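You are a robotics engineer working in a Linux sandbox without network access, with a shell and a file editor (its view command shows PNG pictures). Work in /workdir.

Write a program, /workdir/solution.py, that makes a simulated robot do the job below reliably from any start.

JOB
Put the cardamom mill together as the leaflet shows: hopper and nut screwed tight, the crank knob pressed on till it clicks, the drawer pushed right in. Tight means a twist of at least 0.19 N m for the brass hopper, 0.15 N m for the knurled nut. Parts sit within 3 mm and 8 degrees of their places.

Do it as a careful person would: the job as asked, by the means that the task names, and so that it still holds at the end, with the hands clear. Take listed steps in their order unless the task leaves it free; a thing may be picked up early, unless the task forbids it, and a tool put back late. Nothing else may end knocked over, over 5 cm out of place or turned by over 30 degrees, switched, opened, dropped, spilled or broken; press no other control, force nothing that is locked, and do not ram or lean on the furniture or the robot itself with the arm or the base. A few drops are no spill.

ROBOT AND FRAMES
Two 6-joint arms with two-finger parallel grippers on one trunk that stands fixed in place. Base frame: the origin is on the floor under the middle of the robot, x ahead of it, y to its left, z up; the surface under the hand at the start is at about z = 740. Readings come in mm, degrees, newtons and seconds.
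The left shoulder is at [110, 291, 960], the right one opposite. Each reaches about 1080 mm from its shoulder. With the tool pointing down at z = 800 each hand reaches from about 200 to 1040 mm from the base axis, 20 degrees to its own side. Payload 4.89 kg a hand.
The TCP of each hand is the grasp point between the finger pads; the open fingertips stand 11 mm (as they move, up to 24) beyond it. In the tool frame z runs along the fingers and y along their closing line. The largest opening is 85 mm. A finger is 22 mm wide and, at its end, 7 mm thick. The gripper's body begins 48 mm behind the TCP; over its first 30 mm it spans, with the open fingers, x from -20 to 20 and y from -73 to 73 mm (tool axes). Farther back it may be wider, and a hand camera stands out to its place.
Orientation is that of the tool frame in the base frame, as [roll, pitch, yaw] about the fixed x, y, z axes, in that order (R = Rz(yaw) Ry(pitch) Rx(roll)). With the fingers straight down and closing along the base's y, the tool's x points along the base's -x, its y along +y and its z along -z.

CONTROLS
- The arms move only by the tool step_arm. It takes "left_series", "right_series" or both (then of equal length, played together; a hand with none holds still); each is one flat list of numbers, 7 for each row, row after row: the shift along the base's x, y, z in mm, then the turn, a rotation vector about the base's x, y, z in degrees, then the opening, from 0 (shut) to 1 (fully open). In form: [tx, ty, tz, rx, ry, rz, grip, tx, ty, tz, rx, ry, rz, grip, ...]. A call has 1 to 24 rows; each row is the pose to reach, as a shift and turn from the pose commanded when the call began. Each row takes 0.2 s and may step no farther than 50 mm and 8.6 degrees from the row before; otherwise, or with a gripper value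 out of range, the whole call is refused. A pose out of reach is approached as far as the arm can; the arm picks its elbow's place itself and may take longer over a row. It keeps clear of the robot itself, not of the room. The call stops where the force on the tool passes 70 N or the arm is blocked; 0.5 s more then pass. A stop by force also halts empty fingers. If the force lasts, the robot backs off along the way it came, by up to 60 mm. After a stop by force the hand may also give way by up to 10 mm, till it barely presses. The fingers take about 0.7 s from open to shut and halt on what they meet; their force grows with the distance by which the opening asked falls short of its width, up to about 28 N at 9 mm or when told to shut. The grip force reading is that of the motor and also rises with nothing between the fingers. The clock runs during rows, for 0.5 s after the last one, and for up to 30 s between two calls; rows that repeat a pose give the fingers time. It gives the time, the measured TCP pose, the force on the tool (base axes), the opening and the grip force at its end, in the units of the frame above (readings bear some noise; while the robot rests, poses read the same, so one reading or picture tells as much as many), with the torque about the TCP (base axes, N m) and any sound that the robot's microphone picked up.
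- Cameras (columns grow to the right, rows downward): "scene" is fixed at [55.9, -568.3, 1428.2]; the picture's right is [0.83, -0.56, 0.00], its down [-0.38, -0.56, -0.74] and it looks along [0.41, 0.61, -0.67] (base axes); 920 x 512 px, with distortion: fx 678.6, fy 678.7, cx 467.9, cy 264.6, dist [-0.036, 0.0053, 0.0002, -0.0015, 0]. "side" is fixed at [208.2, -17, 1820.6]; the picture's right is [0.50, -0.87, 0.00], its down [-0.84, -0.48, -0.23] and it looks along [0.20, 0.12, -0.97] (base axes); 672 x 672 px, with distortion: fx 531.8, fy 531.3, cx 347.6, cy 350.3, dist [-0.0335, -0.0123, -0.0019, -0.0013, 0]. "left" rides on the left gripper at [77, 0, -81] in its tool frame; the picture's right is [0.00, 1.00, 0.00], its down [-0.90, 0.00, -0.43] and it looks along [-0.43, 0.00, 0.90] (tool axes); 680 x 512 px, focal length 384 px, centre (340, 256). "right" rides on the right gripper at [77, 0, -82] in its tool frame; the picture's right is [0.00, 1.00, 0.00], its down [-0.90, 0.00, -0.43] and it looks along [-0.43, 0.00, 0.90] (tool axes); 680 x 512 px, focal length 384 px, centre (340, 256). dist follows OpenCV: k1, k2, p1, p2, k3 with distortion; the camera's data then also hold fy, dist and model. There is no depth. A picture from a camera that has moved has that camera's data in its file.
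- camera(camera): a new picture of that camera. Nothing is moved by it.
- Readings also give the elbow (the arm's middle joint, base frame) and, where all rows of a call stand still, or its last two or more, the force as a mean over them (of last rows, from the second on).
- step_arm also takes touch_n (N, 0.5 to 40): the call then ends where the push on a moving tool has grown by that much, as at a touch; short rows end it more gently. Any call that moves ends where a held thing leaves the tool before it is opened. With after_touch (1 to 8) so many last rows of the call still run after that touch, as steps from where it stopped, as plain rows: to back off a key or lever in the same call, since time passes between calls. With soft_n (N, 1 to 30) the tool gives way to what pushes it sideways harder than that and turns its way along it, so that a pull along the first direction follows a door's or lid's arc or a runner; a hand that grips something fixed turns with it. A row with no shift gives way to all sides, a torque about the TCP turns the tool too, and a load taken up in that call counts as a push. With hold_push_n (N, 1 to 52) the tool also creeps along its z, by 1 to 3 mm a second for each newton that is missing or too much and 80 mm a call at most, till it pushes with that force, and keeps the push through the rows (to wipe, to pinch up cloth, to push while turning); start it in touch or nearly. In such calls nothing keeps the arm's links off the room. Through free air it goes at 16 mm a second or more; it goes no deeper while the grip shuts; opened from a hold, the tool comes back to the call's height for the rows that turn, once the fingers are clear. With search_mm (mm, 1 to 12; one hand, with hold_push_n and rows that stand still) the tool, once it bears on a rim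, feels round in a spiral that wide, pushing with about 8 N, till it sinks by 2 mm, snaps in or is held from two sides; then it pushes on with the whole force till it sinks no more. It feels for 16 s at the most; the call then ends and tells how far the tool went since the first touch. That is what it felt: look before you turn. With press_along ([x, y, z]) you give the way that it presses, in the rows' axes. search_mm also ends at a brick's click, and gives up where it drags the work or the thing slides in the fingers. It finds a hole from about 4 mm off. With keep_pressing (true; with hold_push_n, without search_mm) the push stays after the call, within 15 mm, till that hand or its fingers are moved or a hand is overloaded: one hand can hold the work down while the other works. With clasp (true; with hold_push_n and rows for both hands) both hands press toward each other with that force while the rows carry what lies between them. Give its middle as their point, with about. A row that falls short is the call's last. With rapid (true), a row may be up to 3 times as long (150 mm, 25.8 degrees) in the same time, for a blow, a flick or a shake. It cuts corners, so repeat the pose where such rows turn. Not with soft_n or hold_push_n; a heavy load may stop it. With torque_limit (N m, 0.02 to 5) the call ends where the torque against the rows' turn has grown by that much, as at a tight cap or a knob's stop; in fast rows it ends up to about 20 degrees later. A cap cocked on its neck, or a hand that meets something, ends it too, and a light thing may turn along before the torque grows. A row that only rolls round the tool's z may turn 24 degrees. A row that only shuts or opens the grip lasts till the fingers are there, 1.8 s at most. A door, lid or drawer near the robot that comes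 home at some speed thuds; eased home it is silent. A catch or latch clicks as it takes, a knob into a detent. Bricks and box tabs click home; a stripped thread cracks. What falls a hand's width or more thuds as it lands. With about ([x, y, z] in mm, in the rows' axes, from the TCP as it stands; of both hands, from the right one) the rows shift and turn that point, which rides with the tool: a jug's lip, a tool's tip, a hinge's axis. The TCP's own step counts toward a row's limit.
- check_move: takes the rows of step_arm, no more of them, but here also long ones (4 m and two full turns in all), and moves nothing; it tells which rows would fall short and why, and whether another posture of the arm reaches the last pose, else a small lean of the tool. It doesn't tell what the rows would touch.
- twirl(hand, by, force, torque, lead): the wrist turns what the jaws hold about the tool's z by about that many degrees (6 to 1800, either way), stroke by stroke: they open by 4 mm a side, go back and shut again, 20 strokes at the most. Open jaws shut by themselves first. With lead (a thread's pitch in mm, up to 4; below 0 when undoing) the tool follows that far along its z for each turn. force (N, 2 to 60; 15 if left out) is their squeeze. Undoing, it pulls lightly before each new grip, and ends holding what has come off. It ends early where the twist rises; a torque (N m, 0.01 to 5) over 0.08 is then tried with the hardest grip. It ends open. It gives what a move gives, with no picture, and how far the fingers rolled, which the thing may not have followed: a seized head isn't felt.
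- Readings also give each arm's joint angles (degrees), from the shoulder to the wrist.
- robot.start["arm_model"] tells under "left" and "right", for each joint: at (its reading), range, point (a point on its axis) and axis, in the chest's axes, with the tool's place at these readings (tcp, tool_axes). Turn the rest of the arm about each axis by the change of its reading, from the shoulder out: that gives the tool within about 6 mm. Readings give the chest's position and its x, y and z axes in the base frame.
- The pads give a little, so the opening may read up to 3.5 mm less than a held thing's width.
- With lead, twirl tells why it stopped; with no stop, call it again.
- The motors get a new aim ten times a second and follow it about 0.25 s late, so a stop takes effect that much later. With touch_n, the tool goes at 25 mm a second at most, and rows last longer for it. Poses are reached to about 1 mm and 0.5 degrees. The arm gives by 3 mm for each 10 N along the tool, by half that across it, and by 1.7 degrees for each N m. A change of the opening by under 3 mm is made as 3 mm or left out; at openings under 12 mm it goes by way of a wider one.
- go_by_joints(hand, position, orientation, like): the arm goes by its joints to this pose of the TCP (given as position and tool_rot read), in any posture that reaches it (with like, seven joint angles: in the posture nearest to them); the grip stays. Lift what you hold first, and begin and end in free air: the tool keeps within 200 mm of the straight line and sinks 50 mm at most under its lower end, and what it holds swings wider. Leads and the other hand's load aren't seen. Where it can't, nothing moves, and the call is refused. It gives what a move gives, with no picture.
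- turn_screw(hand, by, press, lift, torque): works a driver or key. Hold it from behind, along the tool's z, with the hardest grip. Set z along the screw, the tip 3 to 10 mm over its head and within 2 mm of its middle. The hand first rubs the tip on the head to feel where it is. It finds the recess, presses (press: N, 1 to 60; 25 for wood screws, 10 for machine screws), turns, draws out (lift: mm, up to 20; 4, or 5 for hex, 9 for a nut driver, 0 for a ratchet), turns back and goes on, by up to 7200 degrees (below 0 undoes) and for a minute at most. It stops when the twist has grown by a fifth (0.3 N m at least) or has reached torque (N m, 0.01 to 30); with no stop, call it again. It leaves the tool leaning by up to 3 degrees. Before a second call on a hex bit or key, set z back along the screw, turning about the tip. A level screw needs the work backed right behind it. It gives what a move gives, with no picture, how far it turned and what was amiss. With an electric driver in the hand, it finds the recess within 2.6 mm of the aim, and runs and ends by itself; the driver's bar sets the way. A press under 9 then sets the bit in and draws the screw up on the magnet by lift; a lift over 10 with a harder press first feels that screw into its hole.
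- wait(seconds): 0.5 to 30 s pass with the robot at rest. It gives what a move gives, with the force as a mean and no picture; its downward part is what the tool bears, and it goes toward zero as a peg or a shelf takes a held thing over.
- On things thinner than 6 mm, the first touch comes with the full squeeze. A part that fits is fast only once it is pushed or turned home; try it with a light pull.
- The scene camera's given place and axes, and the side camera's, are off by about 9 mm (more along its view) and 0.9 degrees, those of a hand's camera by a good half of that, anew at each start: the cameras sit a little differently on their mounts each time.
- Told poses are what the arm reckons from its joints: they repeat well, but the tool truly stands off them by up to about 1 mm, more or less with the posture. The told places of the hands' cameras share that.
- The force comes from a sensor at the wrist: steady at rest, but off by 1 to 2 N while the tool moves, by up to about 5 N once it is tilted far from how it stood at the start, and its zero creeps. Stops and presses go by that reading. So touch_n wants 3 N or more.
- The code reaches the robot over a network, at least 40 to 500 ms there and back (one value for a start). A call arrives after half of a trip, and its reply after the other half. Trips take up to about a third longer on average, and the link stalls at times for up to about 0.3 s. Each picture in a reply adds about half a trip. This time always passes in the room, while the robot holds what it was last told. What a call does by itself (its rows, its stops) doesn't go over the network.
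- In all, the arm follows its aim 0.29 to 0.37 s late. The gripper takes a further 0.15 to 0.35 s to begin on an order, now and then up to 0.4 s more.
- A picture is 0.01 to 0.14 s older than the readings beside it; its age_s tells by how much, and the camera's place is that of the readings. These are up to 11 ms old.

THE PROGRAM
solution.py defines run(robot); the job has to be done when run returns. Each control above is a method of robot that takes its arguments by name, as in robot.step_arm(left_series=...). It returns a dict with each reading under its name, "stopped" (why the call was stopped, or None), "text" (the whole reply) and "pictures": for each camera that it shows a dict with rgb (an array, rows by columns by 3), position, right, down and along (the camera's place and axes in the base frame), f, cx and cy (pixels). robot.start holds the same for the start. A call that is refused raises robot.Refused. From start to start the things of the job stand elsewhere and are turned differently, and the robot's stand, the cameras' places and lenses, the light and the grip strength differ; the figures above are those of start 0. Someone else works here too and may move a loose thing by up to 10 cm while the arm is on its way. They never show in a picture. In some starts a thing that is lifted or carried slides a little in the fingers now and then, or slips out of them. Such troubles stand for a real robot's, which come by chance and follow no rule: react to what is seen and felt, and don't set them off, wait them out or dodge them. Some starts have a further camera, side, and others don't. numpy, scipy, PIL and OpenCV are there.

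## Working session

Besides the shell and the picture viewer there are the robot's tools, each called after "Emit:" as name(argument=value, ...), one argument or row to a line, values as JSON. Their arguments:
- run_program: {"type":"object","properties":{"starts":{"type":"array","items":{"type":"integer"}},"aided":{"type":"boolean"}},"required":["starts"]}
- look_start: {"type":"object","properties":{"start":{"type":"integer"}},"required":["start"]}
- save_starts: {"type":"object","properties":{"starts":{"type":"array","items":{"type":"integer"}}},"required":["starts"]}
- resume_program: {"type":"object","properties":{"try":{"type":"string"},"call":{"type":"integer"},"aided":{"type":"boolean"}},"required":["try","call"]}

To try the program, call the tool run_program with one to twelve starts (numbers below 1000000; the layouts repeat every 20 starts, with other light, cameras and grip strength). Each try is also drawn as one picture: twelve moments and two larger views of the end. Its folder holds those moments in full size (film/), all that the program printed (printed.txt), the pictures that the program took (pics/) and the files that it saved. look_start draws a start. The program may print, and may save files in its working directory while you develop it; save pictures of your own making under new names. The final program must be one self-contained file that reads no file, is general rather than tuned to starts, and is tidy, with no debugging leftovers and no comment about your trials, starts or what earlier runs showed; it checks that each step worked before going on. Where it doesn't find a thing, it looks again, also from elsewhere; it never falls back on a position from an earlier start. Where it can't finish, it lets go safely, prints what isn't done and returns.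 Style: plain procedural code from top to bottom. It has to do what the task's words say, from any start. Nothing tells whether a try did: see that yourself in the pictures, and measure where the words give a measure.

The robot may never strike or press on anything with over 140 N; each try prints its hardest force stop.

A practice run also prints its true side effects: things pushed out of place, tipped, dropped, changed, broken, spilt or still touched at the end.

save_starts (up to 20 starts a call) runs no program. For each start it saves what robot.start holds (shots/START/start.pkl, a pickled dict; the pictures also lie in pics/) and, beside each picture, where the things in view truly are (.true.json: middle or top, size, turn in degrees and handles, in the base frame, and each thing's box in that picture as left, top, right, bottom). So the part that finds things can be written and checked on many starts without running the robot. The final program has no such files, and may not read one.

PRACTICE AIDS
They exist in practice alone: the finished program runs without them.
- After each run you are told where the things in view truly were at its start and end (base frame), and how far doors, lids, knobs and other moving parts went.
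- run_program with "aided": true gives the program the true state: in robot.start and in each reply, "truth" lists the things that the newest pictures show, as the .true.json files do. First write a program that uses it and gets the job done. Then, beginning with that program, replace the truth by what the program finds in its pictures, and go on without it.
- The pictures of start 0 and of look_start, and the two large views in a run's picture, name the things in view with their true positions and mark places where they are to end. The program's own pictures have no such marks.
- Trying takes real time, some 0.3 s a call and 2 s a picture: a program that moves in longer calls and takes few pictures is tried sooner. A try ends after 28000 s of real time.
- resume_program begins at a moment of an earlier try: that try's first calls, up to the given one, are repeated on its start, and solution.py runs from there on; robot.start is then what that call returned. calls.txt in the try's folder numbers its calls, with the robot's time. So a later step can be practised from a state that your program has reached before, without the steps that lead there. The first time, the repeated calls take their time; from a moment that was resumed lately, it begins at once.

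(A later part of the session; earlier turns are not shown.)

View /tmp/o.png

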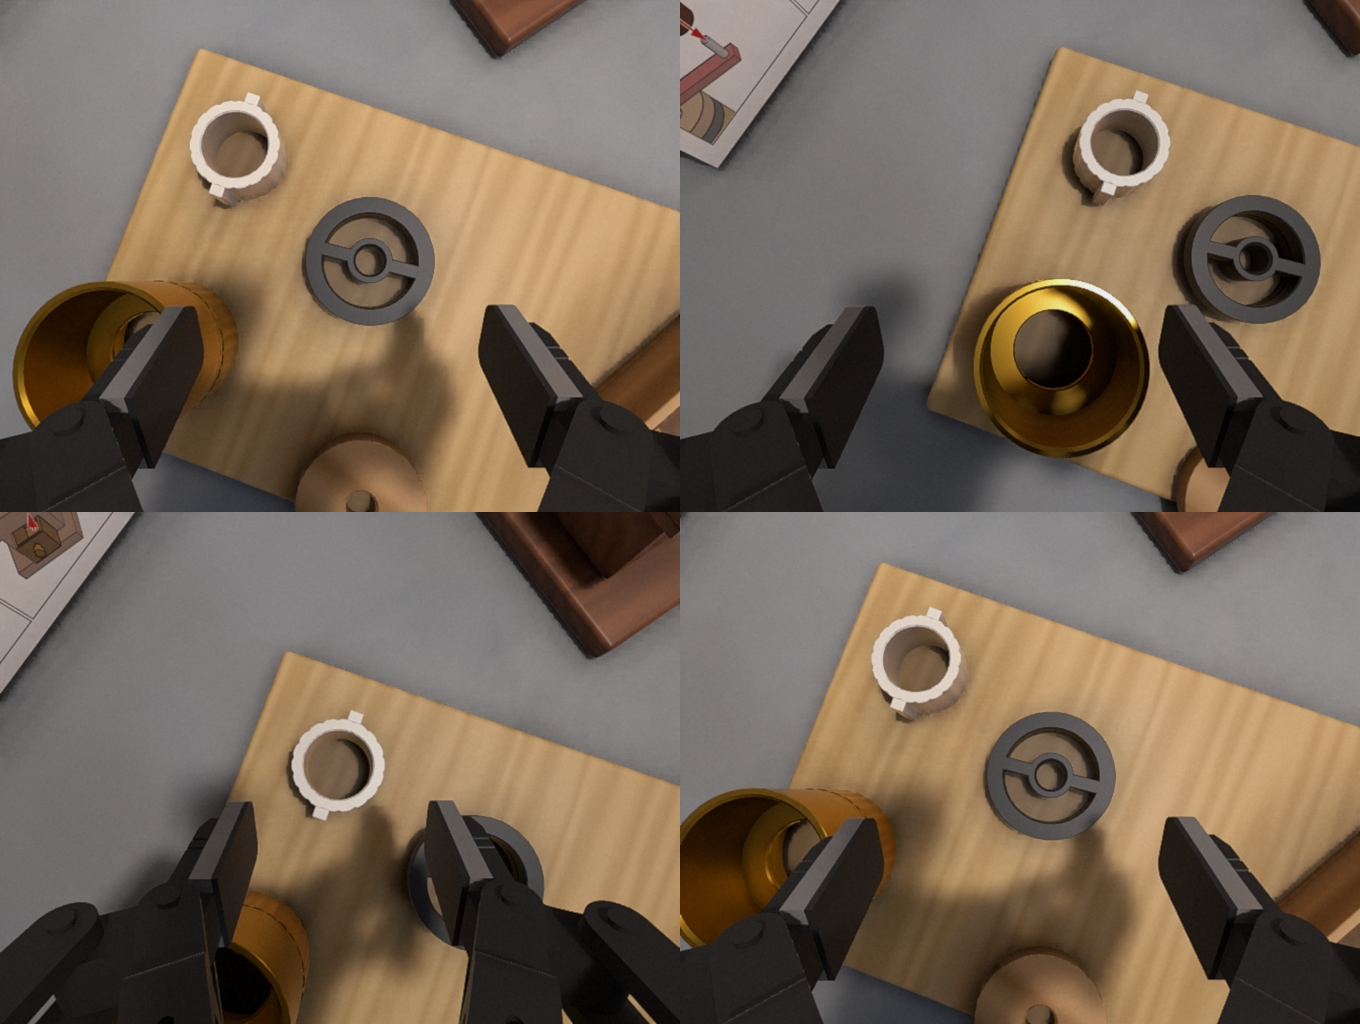

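```bash
cd /workdir && ls && wc -l src/*
```

```text
bad1.pkl
bad2.pkl
bad3.pkl
bad7.pkl
build.py
cal.py
cal20.pkl
cal20b.pkl
chk.py
ck_cone.pkl
ck_crank.pkl
ck_crank_down.pkl
ck_drawer.pkl
ck_drawer2.pkl
ck_fork.pkl
ck_hopper_on.pkl
ck_knob.pkl
ck_lid.pkl
ck_nut.pkl
ck_nut_on.pkl
ck_ring.pkl
ck_shaft.pkl
dev.py
devhooks.py
dims.py
doc.txt
droptest.py
ed.py
geo.py
lib0.py
m0.py
mont.py
mount0.pkl
o0.txt
o1.txt
o2.txt
p31.py
p32.py
p33.py
p34.py
p35.py
p36.py
p37.py
p38.py
p39.py
p40.py
pics
places0.pkl
places1.pkl
places10.pkl
places11.pkl
places12.pkl
places13.pkl
places14.pkl
places15.pkl
places16.pkl
places17.pkl
places18.pkl
places19.pkl
places2.pkl
places3.pkl
places4.pkl
places5.pkl
places6.pkl
places7.pkl
places8.pkl
places9.pkl
runs
shots
show.py
solution.py
src
src_027
src_028
src_030
src_032
src_033
src_old
start0
sumlog.py
t1.py
t10.py
t11.py
t11b.py
t12.py
t13.py
t14.py
t15.py
t16.py
t17.py
t18.py
t19.py
t2.py
t20.py
t21.py
t22.py
t23.py
t24.py
t25.py
t3.py
t4.py
t5.py
t6.py
t7.py
t8.py
t9.py
tru.py
v
x0.py
x1.py
x10.py
x11.py
x12.py
x13.py
x2.py
x3.py
x4.py
x5.py
x6.py
x7.py
x8.py
x9.py
y1.py
   61 src/a_geom.py
  126 src/b_shape.py
   37 src/c_models.py
  117 src/d_fit.py
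  130 src/e_arm.py
   85 src/f_cal.py
  262 src/g_find.py
  219 src/h_plan.py
  805 src/i_job.py
 1842 total
```

```bash
cd /workdir && cat src/a_geom* src/b_shape* src/c_models*
```

```text
# ---------------------------------------------------------------- geometry

X, Y, Z = np.eye(3)
DOWN = np.diag([-1.0, 1.0, -1.0])


def rot(vector):
    return Rotation.from_rotvec(vector, degrees=True).as_matrix()


def rotvec(R):
    return Rotation.from_matrix(R).as_rotvec(degrees=True)


def norm(v):
    return np.linalg.norm(v, axis=-1)


def unit(v):
    v = np.asarray(v, float)
    return v / np.maximum(norm(v), 1e-9)[..., None]


def frame(p=(0, 0, 0), R=np.eye(3)):
    T = np.eye(4)
    T[:3, :3], T[:3, 3] = R, p
    return T


def shift(x=0.0, y=0.0, z=0.0):
    return frame([x, y, z])


def turn(axis, degrees):
    return frame(R=rot(axis * degrees))


def inv(T):
    return frame(-T[:3, :3].T @ T[:3, 3], T[:3, :3].T)


def apply(T, points):
    return np.asarray(points) @ T[:3, :3].T + T[:3, 3]


def swing(a, b):
    """The shortest rotation vector that takes direction a to direction b."""
    c = np.cross(a, b)
    return unit(c) * np.degrees(np.arctan2(norm(c), a @ b))


def heading(v):
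    return float(np.degrees(np.arctan2(v[1], v[0])))


def wrap(degrees, period=360.0):
    return (degrees + period / 2) % period - period / 2


def tilt(T):
    return float(np.degrees(np.arccos(np.clip(T[2, 2], -1, 1))))
# ---------------------------------------------------------------- shapes

def lathe(profile, place=np.eye(4)):
    """A solid of revolution from a closed, anticlockwise (radius, height) outline."""
    profile = np.array(profile, float)
    low = profile[:, 1].min() - 1
    cells = np.round((profile - [0, low]) * 10).astype(np.int32)
    section = np.zeros((cells[:, 1].max() + 11, cells[:, 0].max() + 11), np.uint8)
    cv2.fillPoly(section, [cells], 1)
    both = np.hstack([section[:, ::-1], section])
    depth = cv2.distanceTransform(both, cv2.DIST_L2, 3) - cv2.distanceTransform(1 - both, cv2.DIST_L2, 3)
    return dict(profile=profile, low=low, depth=depth[:, section.shape[1]:] / 10, place=place, hole=False)


def prism(outline, low, high, hole=False):
    """An upright solid, or a hole, from a convex, anticlockwise (x, y) outline."""
    return dict(outline=np.array(outline, float), low=low, high=high, hole=hole)


def box(x0, x1, y0, y1, z0, z1, hole=False):
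    return prism([(x0, y0), (x1, y0), (x1, y1), (x0, y1)], z0, z1, hole)


def hexagon(flats, low, high, hole=False):
    angles = np.radians(np.arange(30, 390, 60))
    return prism(np.c_[np.cos(angles), np.sin(angles)] * flats / np.sqrt(3), low, high, hole)


def depth_in(solids, points):
    """About how far each point lies inside the solids; below 0 outside."""
    total = np.full(len(points), -9.0)
    for s in solids:
        if "profile" in s:
            p = apply(inv(s["place"]), points)
            rows, columns = s["depth"].shape
            i = np.clip(np.round((p[:, 2] - s["low"]) * 10), 0, rows - 1).astype(int)
            j = np.clip(np.round(np.hypot(p[:, 0], p[:, 1]) * 10), 0, columns - 1).astype(int)
            d = s["depth"][i, j]
        else:
            inward = unit(np.roll(s["outline"], -1, 0) - s["outline"]) @ [[0, 1], [-1, 0]]
            d = (inward @ points[:, :2].T - (inward * s["outline"]).sum(1)[:, None]).min(0)
            d = np.minimum(d, np.minimum(points[:, 2] - s["low"], s["high"] - points[:, 2]))
        total = np.minimum(total, -d) if s["hole"] else np.maximum(total, d)
    return total


def stations(a, b, gap):
    n = max(1, round(norm(b - a) / gap))
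    return a + (b - a) * ((np.arange(n) + 0.5) / n)[:, None]


def shape(solids, gap=1.5, lines=()):
    """Points along the lines and the sharp edges of the solids, and along their round sides for the outline."""
    def straight(a, b):
        points = stations(np.array(a), np.array(b), gap)
        return np.c_[points, np.tile(unit(np.subtract(b, a)), (len(points), 1))]

    edges, sides, rounds, hulls = [straight(a, b) for a, b in lines], [], [np.zeros((0, 12))], []
    for s in solids:
        curves = []
        if "profile" in s:
            outline, R, hull = s["profile"], s["place"][:3, :3], []
            for before, (r, z), after in zip(np.roll(outline, 1, 0), outline, np.roll(outline, -1, 0)):
                came, way = unit((r, z) - before), unit(after - (r, z))
                a = np.linspace(0, 2 * np.pi, max(12, int(6.3 * r / gap)), endpoint=False)
                ring = np.c_[np.cos(a), np.sin(a), 0 * a]
                circle = np.c_[apply(s["place"], ring * r + Z * z), np.cross(Z, ring) @ R.T]
                hull.append(circle[:, :3])
                if r > 0 and came @ way < 0.75:
                    curves.append(circle)
                elif r > 0 and came[0] * way[1] > came[1] * way[0]:
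                    rounds.append(np.hstack([circle, *((ring * d[1] - Z * d[0]) @ R.T for d in (came, way))]))
                if way[1] > 0.3:
                    sides += [[*apply(s["place"], Z * h), *R[:, 2], radius, *way]
                              for radius, h in stations(np.array([r, z]), after, gap)]
        else:
            hull = low, high = [np.c_[s["outline"], np.full(len(s["outline"]), z)] for z in (s["low"], s["high"])]
            ends = [*zip(low, np.roll(low, 1, 0)), *zip(high, np.roll(high, 1, 0)), *zip(low, high)]
            curves = [straight(a, b) for a, b in ends]
        if not s["hole"]:
            hulls.append(np.vstack(hull))
        curves = np.vstack(curves)
        u = unit(np.cross(curves[:, 3:], [0.31, 0.52, 0.79]))
        v = np.cross(curves[:, 3:], u)
        filled = sum((depth_in(solids, curves[:, :3] + 0.7 * (np.cos(a) * u + np.sin(a) * v)) > 0).astype(int)
                     for a in np.linspace(0, 2 * np.pi, 24, endpoint=False))
        edges.append(curves[(abs(filled - 12) > 1) & (filled > 2) & (filled < 21)])
    edges, rounds = np.vstack(edges), np.vstack(rounds)
    corners = np.vstack([edges[:, :3], rounds[:, :3], *hulls])
    low, high = corners.min(0), corners.max(0)
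    probes = np.random.default_rng(0).uniform(low, high, (1500, 3))
    return dict(solids=solids, points=edges[:, :3], tangents=edges[:, 3:], sides=np.reshape(sides, (-1, 9)), rounds=rounds,
                hulls=hulls, corners=corners, inside=probes[depth_in(solids, probes) > 0.6][:150],
                middle=(low + high) / 2, reach=norm(high - low) / 2)


def outline_points(model, eye):
    """Edge and outline points, with their tangents, for an eye in the model's own frame."""
    centre, axis, (radius, outward, upward) = model["sides"][:, :3], model["sides"][:, 3:6], model["sides"][:, 6:].T
    along = ((eye - centre) * axis).sum(1)
    across = eye - centre - axis * along[:, None]
    cosine = (radius + outward / upward * along) / np.maximum(norm(across), 1e-6)
    ok = abs(cosine) < 0.95
    sine = np.sqrt(1 - np.minimum(cosine ** 2, 1))
    rounds = model["rounds"]
    rim = ((eye - rounds[:, :3]) * rounds[:, 6:9]).sum(1) * ((eye - rounds[:, :3]) * rounds[:, 9:]).sum(1) < 0
    points, tangents = [model["points"], rounds[rim, :3]], [model["tangents"], rounds[rim, 3:6]]
    for sign in (1, -1):
        out = unit(across) * cosine[:, None] + sign * np.cross(axis, unit(across)) * sine[:, None]
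        points.append((centre + out * radius[:, None])[ok])
        tangents.append((out * outward[:, None] + axis * upward[:, None])[ok])
    return np.vstack(points), np.vstack(tangents)


def hidden(model, pose, points, eye):
    """Which points the model, standing at pose, hides from the eye."""
    points, eye = apply(inv(pose), points), apply(inv(pose), eye)
    way = unit(eye - points)
    nearest = ((model["middle"] - points) * way).sum(1)
    near = norm(points + way * nearest[:, None] - model["middle"]) < model["reach"]
    start = np.maximum(nearest - model["reach"], 0.6)[near]
    steps = start[:, None] + np.linspace(0, 1, 36) ** 1.4 * (nearest[near] + model["reach"] - start)[:, None]
    probes = points[near, None] + way[near, None] * steps[..., None]
    result = np.zeros(len(points), bool)
    result[near] = (depth_in(model["solids"], probes.reshape(-1, 3)) > 0.22).reshape(steps.shape).any(1)
    return result
def tube(inner, outer, low, high, place=np.eye(4)):
    return lathe([(inner, low), (outer, low), (outer, high), (inner, high)], place)


def peg(radius, low, high, place=np.eye(4)):
    return lathe([(0, low), (radius, low), (radius, high - 0.8), (radius - 0.8, high), (0, high)], place)


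# Each thing in its own frame: the origin is under its axis or middle, and z is up as it stands on the mill.
SHAPES = {
    "cabinet": shape([box(-65, 65, -75, 75, 0, 12), box(-46, 46, -45, 45, 12, 51), box(-50, 50, -50, 50, 51, 76),
                      box(-29, 29, -60, 36, 12, 51, hole=True), tube(20.3, 24.3, 76, 86),
                      box(-26, 26, -4.5, 4.5, 76, 88, hole=True), dict(tube(0, 4.3, 50, 77), hole=True)], 3),
    "shaft": shape([tube(0, 4, 0, 18), hexagon(10, 18, 103.6), box(-3.5, 3.5, -3.5, 3.5, 103.6, 114.6),
                    peg(2.9, 114.6, 129.5)], 1.2),
    "cone burr": shape([lathe([(0, 0), (13.2, 0), (13.2, 3.7), (9.85, 14.7), (9.85, 26), (0, 26)]),
                        hexagon(10.5, -1, 27, hole=True)], 1),
    "ring burr": shape([tube(14.5, 19.4, 0, 22), box(18, 23.8, -3, 3, 0, 22), box(-23.8, -18, -3, 3, 0, 22)]),
    "hopper": shape([lathe([(25.4, 0), (29.1, 0), (29.1, 20), (28.4, 22), (28.4, 57.9), (25.4, 57.2), (25.4, 26.5),
                            (16.3, 26.5), (16.3, 22), (25.4, 22)])], 2),
    "bearing ring": shape([lathe([(21, 0), (24.5, 0), (24.5, 6.2), (28.5, 6.2), (28.5, 14), (21, 14)]),
                           tube(6.25, 10, 0, 14), box(9, 23, -3, 3, 4.5, 14), box(-23, -9, -3, 3, 4.5, 14)], 2),
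    "lid": shape([lathe([(6.5, 0), (28.4, 0), (28.4, 10), (7.7, 10), (6.5, 8.8)])], 2),
    "crank": shape([box(-9.9, 9.9, -9.9, 9.9, 0, 11.8), box(9.9, 77.8, -6.7, 6.7, 0.3, 5.7), peg(3.5, 5.7, 23.5, shift(70)),
                    box(-3.7, 3.7, -3.7, 3.7, -1, 13, hole=True)]),
    "washer": shape([tube(3.8, 10.9, 0, 4)], 1),
    "nut": shape([lathe([(3.4, 0), (9, 0), (9, 5), (12.8, 5), (12.8, 15), (4, 15), (3.4, 14.4)])], 1),
    "knob": shape([lathe([(3.5, 0), (11.2, 0), (11.2, 19), (13.75, 24.9), (13.75, 29.7), (12.5, 32), (9.5, 33.7), (0, 33.7),
                          (0, 20), (3.5, 20)])], 1.2),
    "drawer": shape([box(-28, 28, -40, 40, 0, 35), box(-24, 24, -36.2, 36.2, 4, 36, hole=True),
                     lathe([(0, 0), (5, 0), (5, 9.2), (7.8, 9.2), (7.8, 18), (0, 18)],
                           shift(0, -40, 20) @ turn(X, 90))], 2.5),
    "draining board": shape([box(-85, 85, -150, 150, 0, 10), box(-46.5, -38.5, -60, -20, 10, 18),
                             box(20.5, 64.5, -111.5, -103.5, 10, 18), box(20.5, 64.5, -61.5, -53.5, 10, 18),
                             tube(6.5, 13.5, 10, 27, shift(-42.5, 110))], 4),
    "bamboo board": shape([box(-95, 95, -150, 150, 0, 10)], 4),
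}
```

```bash
cd /workdir && cat src/d_fit* src/e_arm* src/f_cal*
```

```text
# ---------------------------------------------------------------- fitting a shape to pictures

def project(view, points):
    p = apply(inv(view["camera"]), points)
    return p[..., :2] / np.maximum(p[..., 2:], 1.0) * view["f"] + view["centre"]


def sample(image, pixels):
    pixels = pixels.astype(np.float32)
    return cv2.remap(image, pixels[..., 0], pixels[..., 1], cv2.INTER_CUBIC, borderMode=cv2.BORDER_REPLICATE)


def in_sight(view, points, others=()):
    """Which points lie in the picture and are hidden neither by the fingers nor by the other things."""
    height, width = view["open"].shape
    u, v = project(view, points).T
    ok = (u > 4) & (u < width - 5) & (v > 4) & (v < height - 5)
    ok[ok] = view["open"][v[ok].astype(int), u[ok].astype(int)]
    for model, pose in others:
        ok[ok] = ~hidden(model, pose, points[ok], view["camera"][:3, 3])
    return ok


def visible_edges(model, pose, view, others=()):
    eye = view["camera"][:3, 3]
    points, tangents = outline_points(model, apply(inv(pose), eye))
    world = apply(pose, points)
    ok = abs((unit(eye - world) * (tangents @ pose[:3, :3].T)).sum(1)) < 0.97
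    ok[ok] = in_sight(view, world[ok], [(model, pose), *others])
    return points[ok], tangents[ok]


def nearest_edges(view, points, tangents, spread):
    """For each point: the edge's normal in the picture, the way to the best edge along it, and its clarity."""
    pixels = project(view, points)
    along = unit(project(view, points + 0.1 * tangents) - pixels)
    normal = along @ [[0, 1], [-1, 0]]
    steps = np.arange(-np.ceil(2 * spread + 1), np.ceil(2 * spread + 1) + 0.1, 0.5)
    line = pixels[:, None] + normal[:, None] * steps[:, None]
    strips = [sample(view["image"], line + k * along[:, None]) for k in (-2, -1, 0, 1, 2)]
    mean = sum(strips) / 5
    light = 2 * np.sqrt(np.maximum(mean.mean((1, 2)), 0) + 6)[:, None]
    slope = norm(mean[:, 2:] - mean[:, :-2]) / light
    lengthwise = norm(strips[4] + strips[3] - strips[1] - strips[0])[:, 2:-2] / 6 / light
    left, middle, right = slope[:, :-2], slope[:, 1:-1], slope[:, 2:]
    offset = steps[2:-2] + np.clip(0.25 * (left - right) / np.minimum(left - 2 * middle + right, -1e-9), -0.25, 0.25)
    clarity = middle ** 2 / (middle ** 2 + (2 * lengthwise) ** 2 + view["grain"] ** 2)
    merit = ((middle >= left) & (middle > right)) * clarity * middle ** 0.4 * np.exp(-0.5 * (offset / spread) ** 2)
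    best = np.arange(len(points)), merit.argmax(1)
    return normal, offset[best], clarity[best] * (merit[best] > 0)


def fit(model, pose, views, slack=(5, 5, 5, 10, 10, 10), spreads=(4, 3, 2, 1.5, 1, 1, 0.8, 0.8), others=(),
        prior=None, pivot=None):
    """Moves the model until its edges lie on those in the views. Slack is how far (mm, degrees) it may
    be from the prior pose. Gives the pose and the share of its visible edges that the views confirm."""
    prior = pose if prior is None else prior
    pivot = model["middle"] if pivot is None else pivot
    stiffness = 1 / np.array(slack, float) ** 2
    score, edges = 0.0, []
    for k, spread in enumerate(spreads):
        if k % 4 == 0:
            edges = [(view, *visible_edges(model, pose, view, others)) for view in views]
            edges = [e for e in edges if len(e[1]) > 5]
        if not edges:
            return pose, 0.0
        middle = apply(pose, pivot)
        rows, misses, clarities = [], [], []
        for view, points, tangents in edges:
            world = apply(pose, points)
            normal, offset, clarity = nearest_edges(view, world, tangents @ pose[:3, :3].T, spread)
            p = apply(inv(view["camera"]), world)
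            pull = np.c_[normal, -(normal * p[:, :2]).sum(1) / p[:, 2]] * (view["f"] / p[:, 2:])
            pull = pull @ view["camera"][:3, :3].T
            rows.append(np.c_[pull, np.radians(np.cross(world - middle, pull))])
            misses.append(offset)
            clarities.append(clarity)
        J, miss, clarity = np.vstack(rows), np.concatenate(misses), np.concatenate(clarities)
        drift = np.r_[middle - apply(prior, pivot), rotvec(pose[:3, :3] @ prior[:3, :3].T)]
        step = np.zeros(6)
        for _ in range(3):
            weight = clarity / (1 + ((miss - J @ step) / spread) ** 2) ** 2 / (spread ** 2 + 1)
            step = np.linalg.solve(J.T @ (J * weight[:, None]) + np.diag(stiffness + 1e-3),
                                   J.T @ (weight * miss) - stiffness * drift)
        pose = frame(middle + step[:3], rot(step[3:])) @ frame(-middle) @ pose
        score = float(np.mean(clarity * np.exp(-0.5 * ((miss - J @ step) / 0.7) ** 2)))
    return pose, score


def best_fit(model, poses, views, **options):
    return max((fit(model, pose, views, **options) for pose in poses), key=lambda result: result[1])


def finger_reach(opening):
    """How far the fingertips stand beyond the TCP at this opening."""
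    return float(np.interp(opening, [0, 20, 40, 60, 72, 85], [24, 23.6, 22, 18.6, 15.6, 11]))


def past_fingers(mount, f, centre, size, opening):
    """The pixels of a hand's camera that the gripper leaves open."""
    mask = np.ones(size, np.uint8)
    view = dict(camera=mount, f=f, centre=centre)
    tip, gap = finger_reach(opening), opening / 2
    for sign in (1, -1):
        for y0, y1, z0, z1, half in ((-0.5, 9, tip - 39, tip + 0.7, 11.7), (6, 15, tip - 39, tip - 6, 9),
                                     (2, 34, tip - 62, tip - 34, 15), (-gap, 0, -75, -55, 20)):
            corners = [(x, sign * (gap + y), z) for x in (-half, half) for y in (y0, y1) for z in (z0, z1)]
            cv2.fillConvexPoly(mask, cv2.convexHull(np.round(project(view, corners)).astype(np.int32)), 0)
    return mask


def make_view(picture, hand, tool_pose, opening):
    image = cv2.GaussianBlur(picture["rgb"].astype(np.float32), (0, 0), 0.6)
    centre, mount = np.array([picture["cx"], picture["cy"]]) - 0.5, state["mount"][hand]
    return dict(picture=picture, image=image, f=picture["f"], centre=centre, tool=tool_pose, camera=tool_pose @ mount,
                grain=2.5 * float(np.median(norm(np.diff(np.sqrt(image[::3] + 6), axis=1)))), grey=state["grey"].get(hand),
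                open=past_fingers(mount, picture["f"], centre, image.shape[:2], opening))
# ---------------------------------------------------------------- the arms

HANDS = ("right", "left")
SIDE = {"left": 1, "right": -1}
state = {}
places = {}   # the pose of each thing that has been found
mounted = {}  # the parts on the mill, with their poses in the cabinet's frame


class Trouble(Exception):
    """A step did not work out."""


def call(control, **arguments):
    reply = getattr(state["robot"], control)(**arguments)
    state["now"].update(reply)
    if any(line.startswith("heard") and ("snap" in line or "click" in line) for line in reply["text"].splitlines()):
        state["fast"].add("knob")
    dev_call(control, arguments, reply)  # DEV
    return reply


def tool(hand):
    now = state["now"]
    return frame(now[hand + "_position"], Rotation.from_euler("xyz", now[hand + "_tool_rot"], degrees=True).as_matrix())


def opening(hand):
    return float(state["now"][hand + "_opening"])


def force(hand):
    return np.array(state["now"][hand + "_contact_force"], float)


def pointing(p, yaw=0.0, lean=0.0):
    """A tool pose with the fingers down; a lean above 0 takes the camera up and over the TCP."""
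    return frame(p, rot(Z * yaw) @ rot(Y * lean) @ DOWN)


def wrist(hand, place, axis):
    """For a TCP and the tool's z: the wrist's middle, the way the arm points, and the second wrist joint's axis."""
    middle = place - 242 * axis
    way = (middle - [60, 420 * SIDE[hand], 0]) * [1, 1, 0]
    ahead = rot(Z * SIDE[hand] * np.degrees(np.arcsin(min(1, 134 / norm(way))))) @ unit(way)
    return middle, ahead, unit(np.cross(axis, np.cross(Z, ahead)))


def to_numbers(hand, pose):
    """A tool pose as place, swing from the vertical and roll of the last joint: straight lines in these stay in range."""
    across = wrist(hand, pose[:3, 3], pose[:3, 2])[2]
    return np.r_[pose[:3, 3], swing(-Z, pose[:3, 2])[:2], heading(-across @ pose[:3, :3])]


def to_pose(hand, numbers):
    axis = rot([numbers[3], numbers[4], 0]) @ -Z
    across = wrist(hand, numbers[:3], axis)[2]
    return frame(numbers[:3], np.c_[-across, np.cross(across, axis), axis] @ rot(Z * -numbers[5]))


def path(hand, start, goals, step=46.0, degrees=7.5):
    poses, a = [], to_numbers(hand, start)
    for goal in goals:
        b = to_numbers(hand, goal)
        fine = [to_pose(hand, a + (b - a) * k / 8) for k in range(9)]
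        turned = max(norm(rotvec(p[:3, :3] @ q[:3, :3].T)) for p, q in zip(fine, fine[1:])) * 8
        n = int(max(1, np.ceil(norm((b - a)[:3]) / step), np.ceil(turned / degrees)))
        poses += [to_pose(hand, a + (b - a) * k / n) for k in range(1, n + 1)]
        a = b
    return poses


def series(hand, poses):
    """The poses as rows. A turn is counted on past a half turn, so that it keeps its sense."""
    aim, rows, turned = state["aim"][hand], [], np.zeros(3)
    for pose in poses:
        vector = rotvec(pose[:3, :3] @ aim[:3, :3].T)
        turned = min((vector + k * unit(vector) for k in (0, -360, 360)), key=lambda other: norm(other - turned))
        rows += [*(pose[:3, 3] - aim[:3, 3]), *turned, state["grip"][hand] / 85]
    return {hand + "_series": [float(number) for number in rows]}


def play(hand, poses, **options):
    """Runs through the poses and tells whether it was stopped. state["aim"] keeps the commanded pose."""
    for first in range(0, len(poses), 24):
        part = poses[first:first + 24]
        stopped = call("step_arm", **series(hand, part), **options)["stopped"]
        state["aim"][hand] = tool(hand) if stopped or "hold_push_n" in options else part[-1]
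        if hand in state["held"] and ("left the tool" in (stopped or "") or opening(hand) < 3):
            raise Trouble(f"the {state['held'].pop(hand)[0]} slipped out")
        if "blocked" in (stopped or ""):
            state["barred"].append((hand, tool(hand)))
            raise Trouble(f"the {hand} arm met something")
        if stopped:
            return True
    return False


def move(hand, *goals, step=46.0, degrees=7.5):
    """A move through free air, made good once if it ends off its last goal."""
    for _ in range(2):
        poses = path(hand, state["aim"][hand], goals, step, degrees)
        stopped = play(hand, poses + poses[-1:] * 2)
        state["aim"][hand], goals = tool(hand), goals[-1:]
        miss = norm((tool(hand) - goals[0])[:3, 3])
        if stopped or miss < 1.5:
            break
    if stopped or miss > 4:
        state["barred"].append((hand, goals[0]))
        raise Trouble(f"the {hand} arm was held up")


def feel(hand, *goals, step=2.5, touch=3):
    """A slow move that ends at a touch; tells whether there was one."""
    poses = path(hand, state["aim"][hand], goals, step)
    return play(hand, poses + poses[-1:] * 2, touch_n=touch)


def set_grip(hand, width):
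    width = float(np.clip(width, 0, 85))
    if width != state["grip"][hand]:
        state["grip"][hand] = width
        play(hand, [state["aim"][hand]])


def look(hand):
    picture = state["robot"].camera(camera=hand)["pictures"][hand]
    view = make_view(picture, hand, tool(hand), opening(hand))
    dev_saw(hand, picture, view)  # DEV
    return view
# ---------------------------------------------------------------- how the hand cameras truly sit

NOMINAL_MOUNT = frame([76.8, 0, -81.25], rot(Y * -25.5) @ rot(Z * 90))
OPEN_FINGERS = shape([], 0.7, [line for s in (1, -1) for line in (
    [(-10.6, 42.6 * s, -22), (-10.6, 42.6 * s, 6)], [(-5.5, 42.6 * s, 10.85), (7.5, 42.6 * s, 10.85)],
    [(11.55, 43.87 * s, -24), (11.55, 43.87 * s, 6)], [(11.55, 48.96 * s, -24), (11.55, 48.96 * s, 6)],
    [(11.55, 44.5 * s, -26.77), (11.55, 48.5 * s, -26.77)])])


def features(view):
    if "features" in view:
        return view["features"]
    grey = cv2.createCLAHE(2.0, (4, 4)).apply(cv2.cvtColor(view["picture"]["rgb"], cv2.COLOR_RGB2GRAY))
    finder = cv2.SIFT_create(1200, contrastThreshold=0.02, enable_precise_upscale=True)
    spots, looks = finder.detectAndCompute(grey, view["open"])
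    pixels = np.array([spot.pt for spot in spots])
    rays = unit(np.c_[(pixels - view["centre"]) / view["f"], np.ones(len(pixels))])
    view["features"] = rays, np.sqrt(looks / looks.sum(1, keepdims=True))
    return view["features"]


def matched_rays(views):
    found, matches = [features(view) for view in views], []
    for i, (rays_a, looks_a) in enumerate(found):
        for j, (rays_b, looks_b) in enumerate(found[:i]):
            alike = looks_a @ looks_b.T
            mate, best, index = alike.argmax(1), alike.max(1), np.arange(len(alike))
            mutual = alike.argmax(0)[mate] == index
            alike[index, mate] = 0
            ok = mutual & (1 - best < 0.7 * (1 - alike.max(1)))
            matches.append(np.c_[np.tile([i, j], (ok.sum(), 1)), rays_a[ok], rays_b[mate[ok]]])
    return np.vstack(matches)


def cross_rays(cameras, matches):
    """By how many pixels each pair of rays misses, and the point where they come closest."""
    first, second = cameras[matches[:, 0].astype(int)], cameras[matches[:, 1].astype(int)]
    a = np.einsum("nij,nj->ni", first[:, :3, :3], matches[:, 2:5])
    b = np.einsum("nij,nj->ni", second[:, :3, :3], matches[:, 5:])
    between, normal = second[:, :3, 3] - first[:, :3, 3], np.cross(a, b)
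    size = norm(normal) + 1e-6
    far_a, far_b = ((np.cross(between, ray) * normal).sum(1) / size ** 2 for ray in (b, a))
    return 384 * (between * normal).sum(1) / size / np.hypot(far_a, far_b), first[:, :3, 3] + a * far_a[:, None], size


def adjust_mount(views, matches, mount, slack):
    """The camera's place on the hand that makes the rays of all views meet."""
    def nudge(x):
        return frame(x[:3], rot(x[3:6]))

    def cameras(x):
        return np.array([view["tool"] @ nudge(x[6 * k + 6:]) for k, view in enumerate(views)]) @ nudge(x) @ mount

    x = np.zeros(6 + 6 * len(views))
    stiffness = 1 / np.r_[[slack] * 3, [0.5] * 3, ([0.2] * 3 + [0.04] * 3) * len(views)] ** 2
    miss, points, _ = cross_rays(cameras(x), matches)
    matches = matches[(abs(miss) < 30) & (points[:, 2] > 650) & (points[:, 2] < 1040)]
    for spread in (10, 5, 2.5, 1.2, 0.6, 0.5, 0.4):
        miss = cross_rays(cameras(x), matches)[0]
        J = np.array([cross_rays(cameras(x + 1e-4 * d), matches)[0] - miss for d in np.eye(len(x))]).T / 1e-4
        weight = 1 / (1 + (miss / spread) ** 2) ** 2 / (3 * spread ** 2)
        x -= np.linalg.solve(J.T @ (J * weight[:, None]) + np.diag(stiffness), J.T @ (weight * miss) + stiffness * x)
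    return nudge(x) @ mount


def calibrate(hand, views):
    """Finds the camera's place from the room and from the open fingers, and the table's grey."""
    matches = matched_rays(views)
    mount = adjust_mount(views, matches, NOMINAL_MOUNT, 8)
    mean = sum(view["image"] for view in views) / len(views)  # only the fingers stay sharp in it
    steady = dict(views[0], image=mean, camera=mount, open=np.ones_like(views[0]["open"]))
    pose, score = best_fit(OPEN_FINGERS, [shift(x, 0, z) for x in (-2, 0, 2) for z in (-2, 0, 2)], [steady],
                           slack=(3, 3, 3, 0.12, 0.12, 0.12), prior=np.eye(4), pivot=mount[:3, 3])
    if score > 0.7:
        mount = adjust_mount(views, matches, inv(pose) @ mount, 0.1)
    log('cal', hand, mount[:3, 3], 'fingers', pose[:3, 3], '%.2f' % score)  # DEV
    state["mount"][hand] = mount
    state["grey"][hand] = np.median([view["image"][:300:4, ::4] for view in views], axis=(0, 1, 2))
    for view in views:
        view.update(make_view(view["picture"], hand, view["tool"], 85))


def room_points(views):
    miss, points, angle = cross_rays(np.array([view["camera"] for view in views]), matched_rays(views))
    return points[(abs(miss) < 1.5) & (angle > 0.15)]
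```

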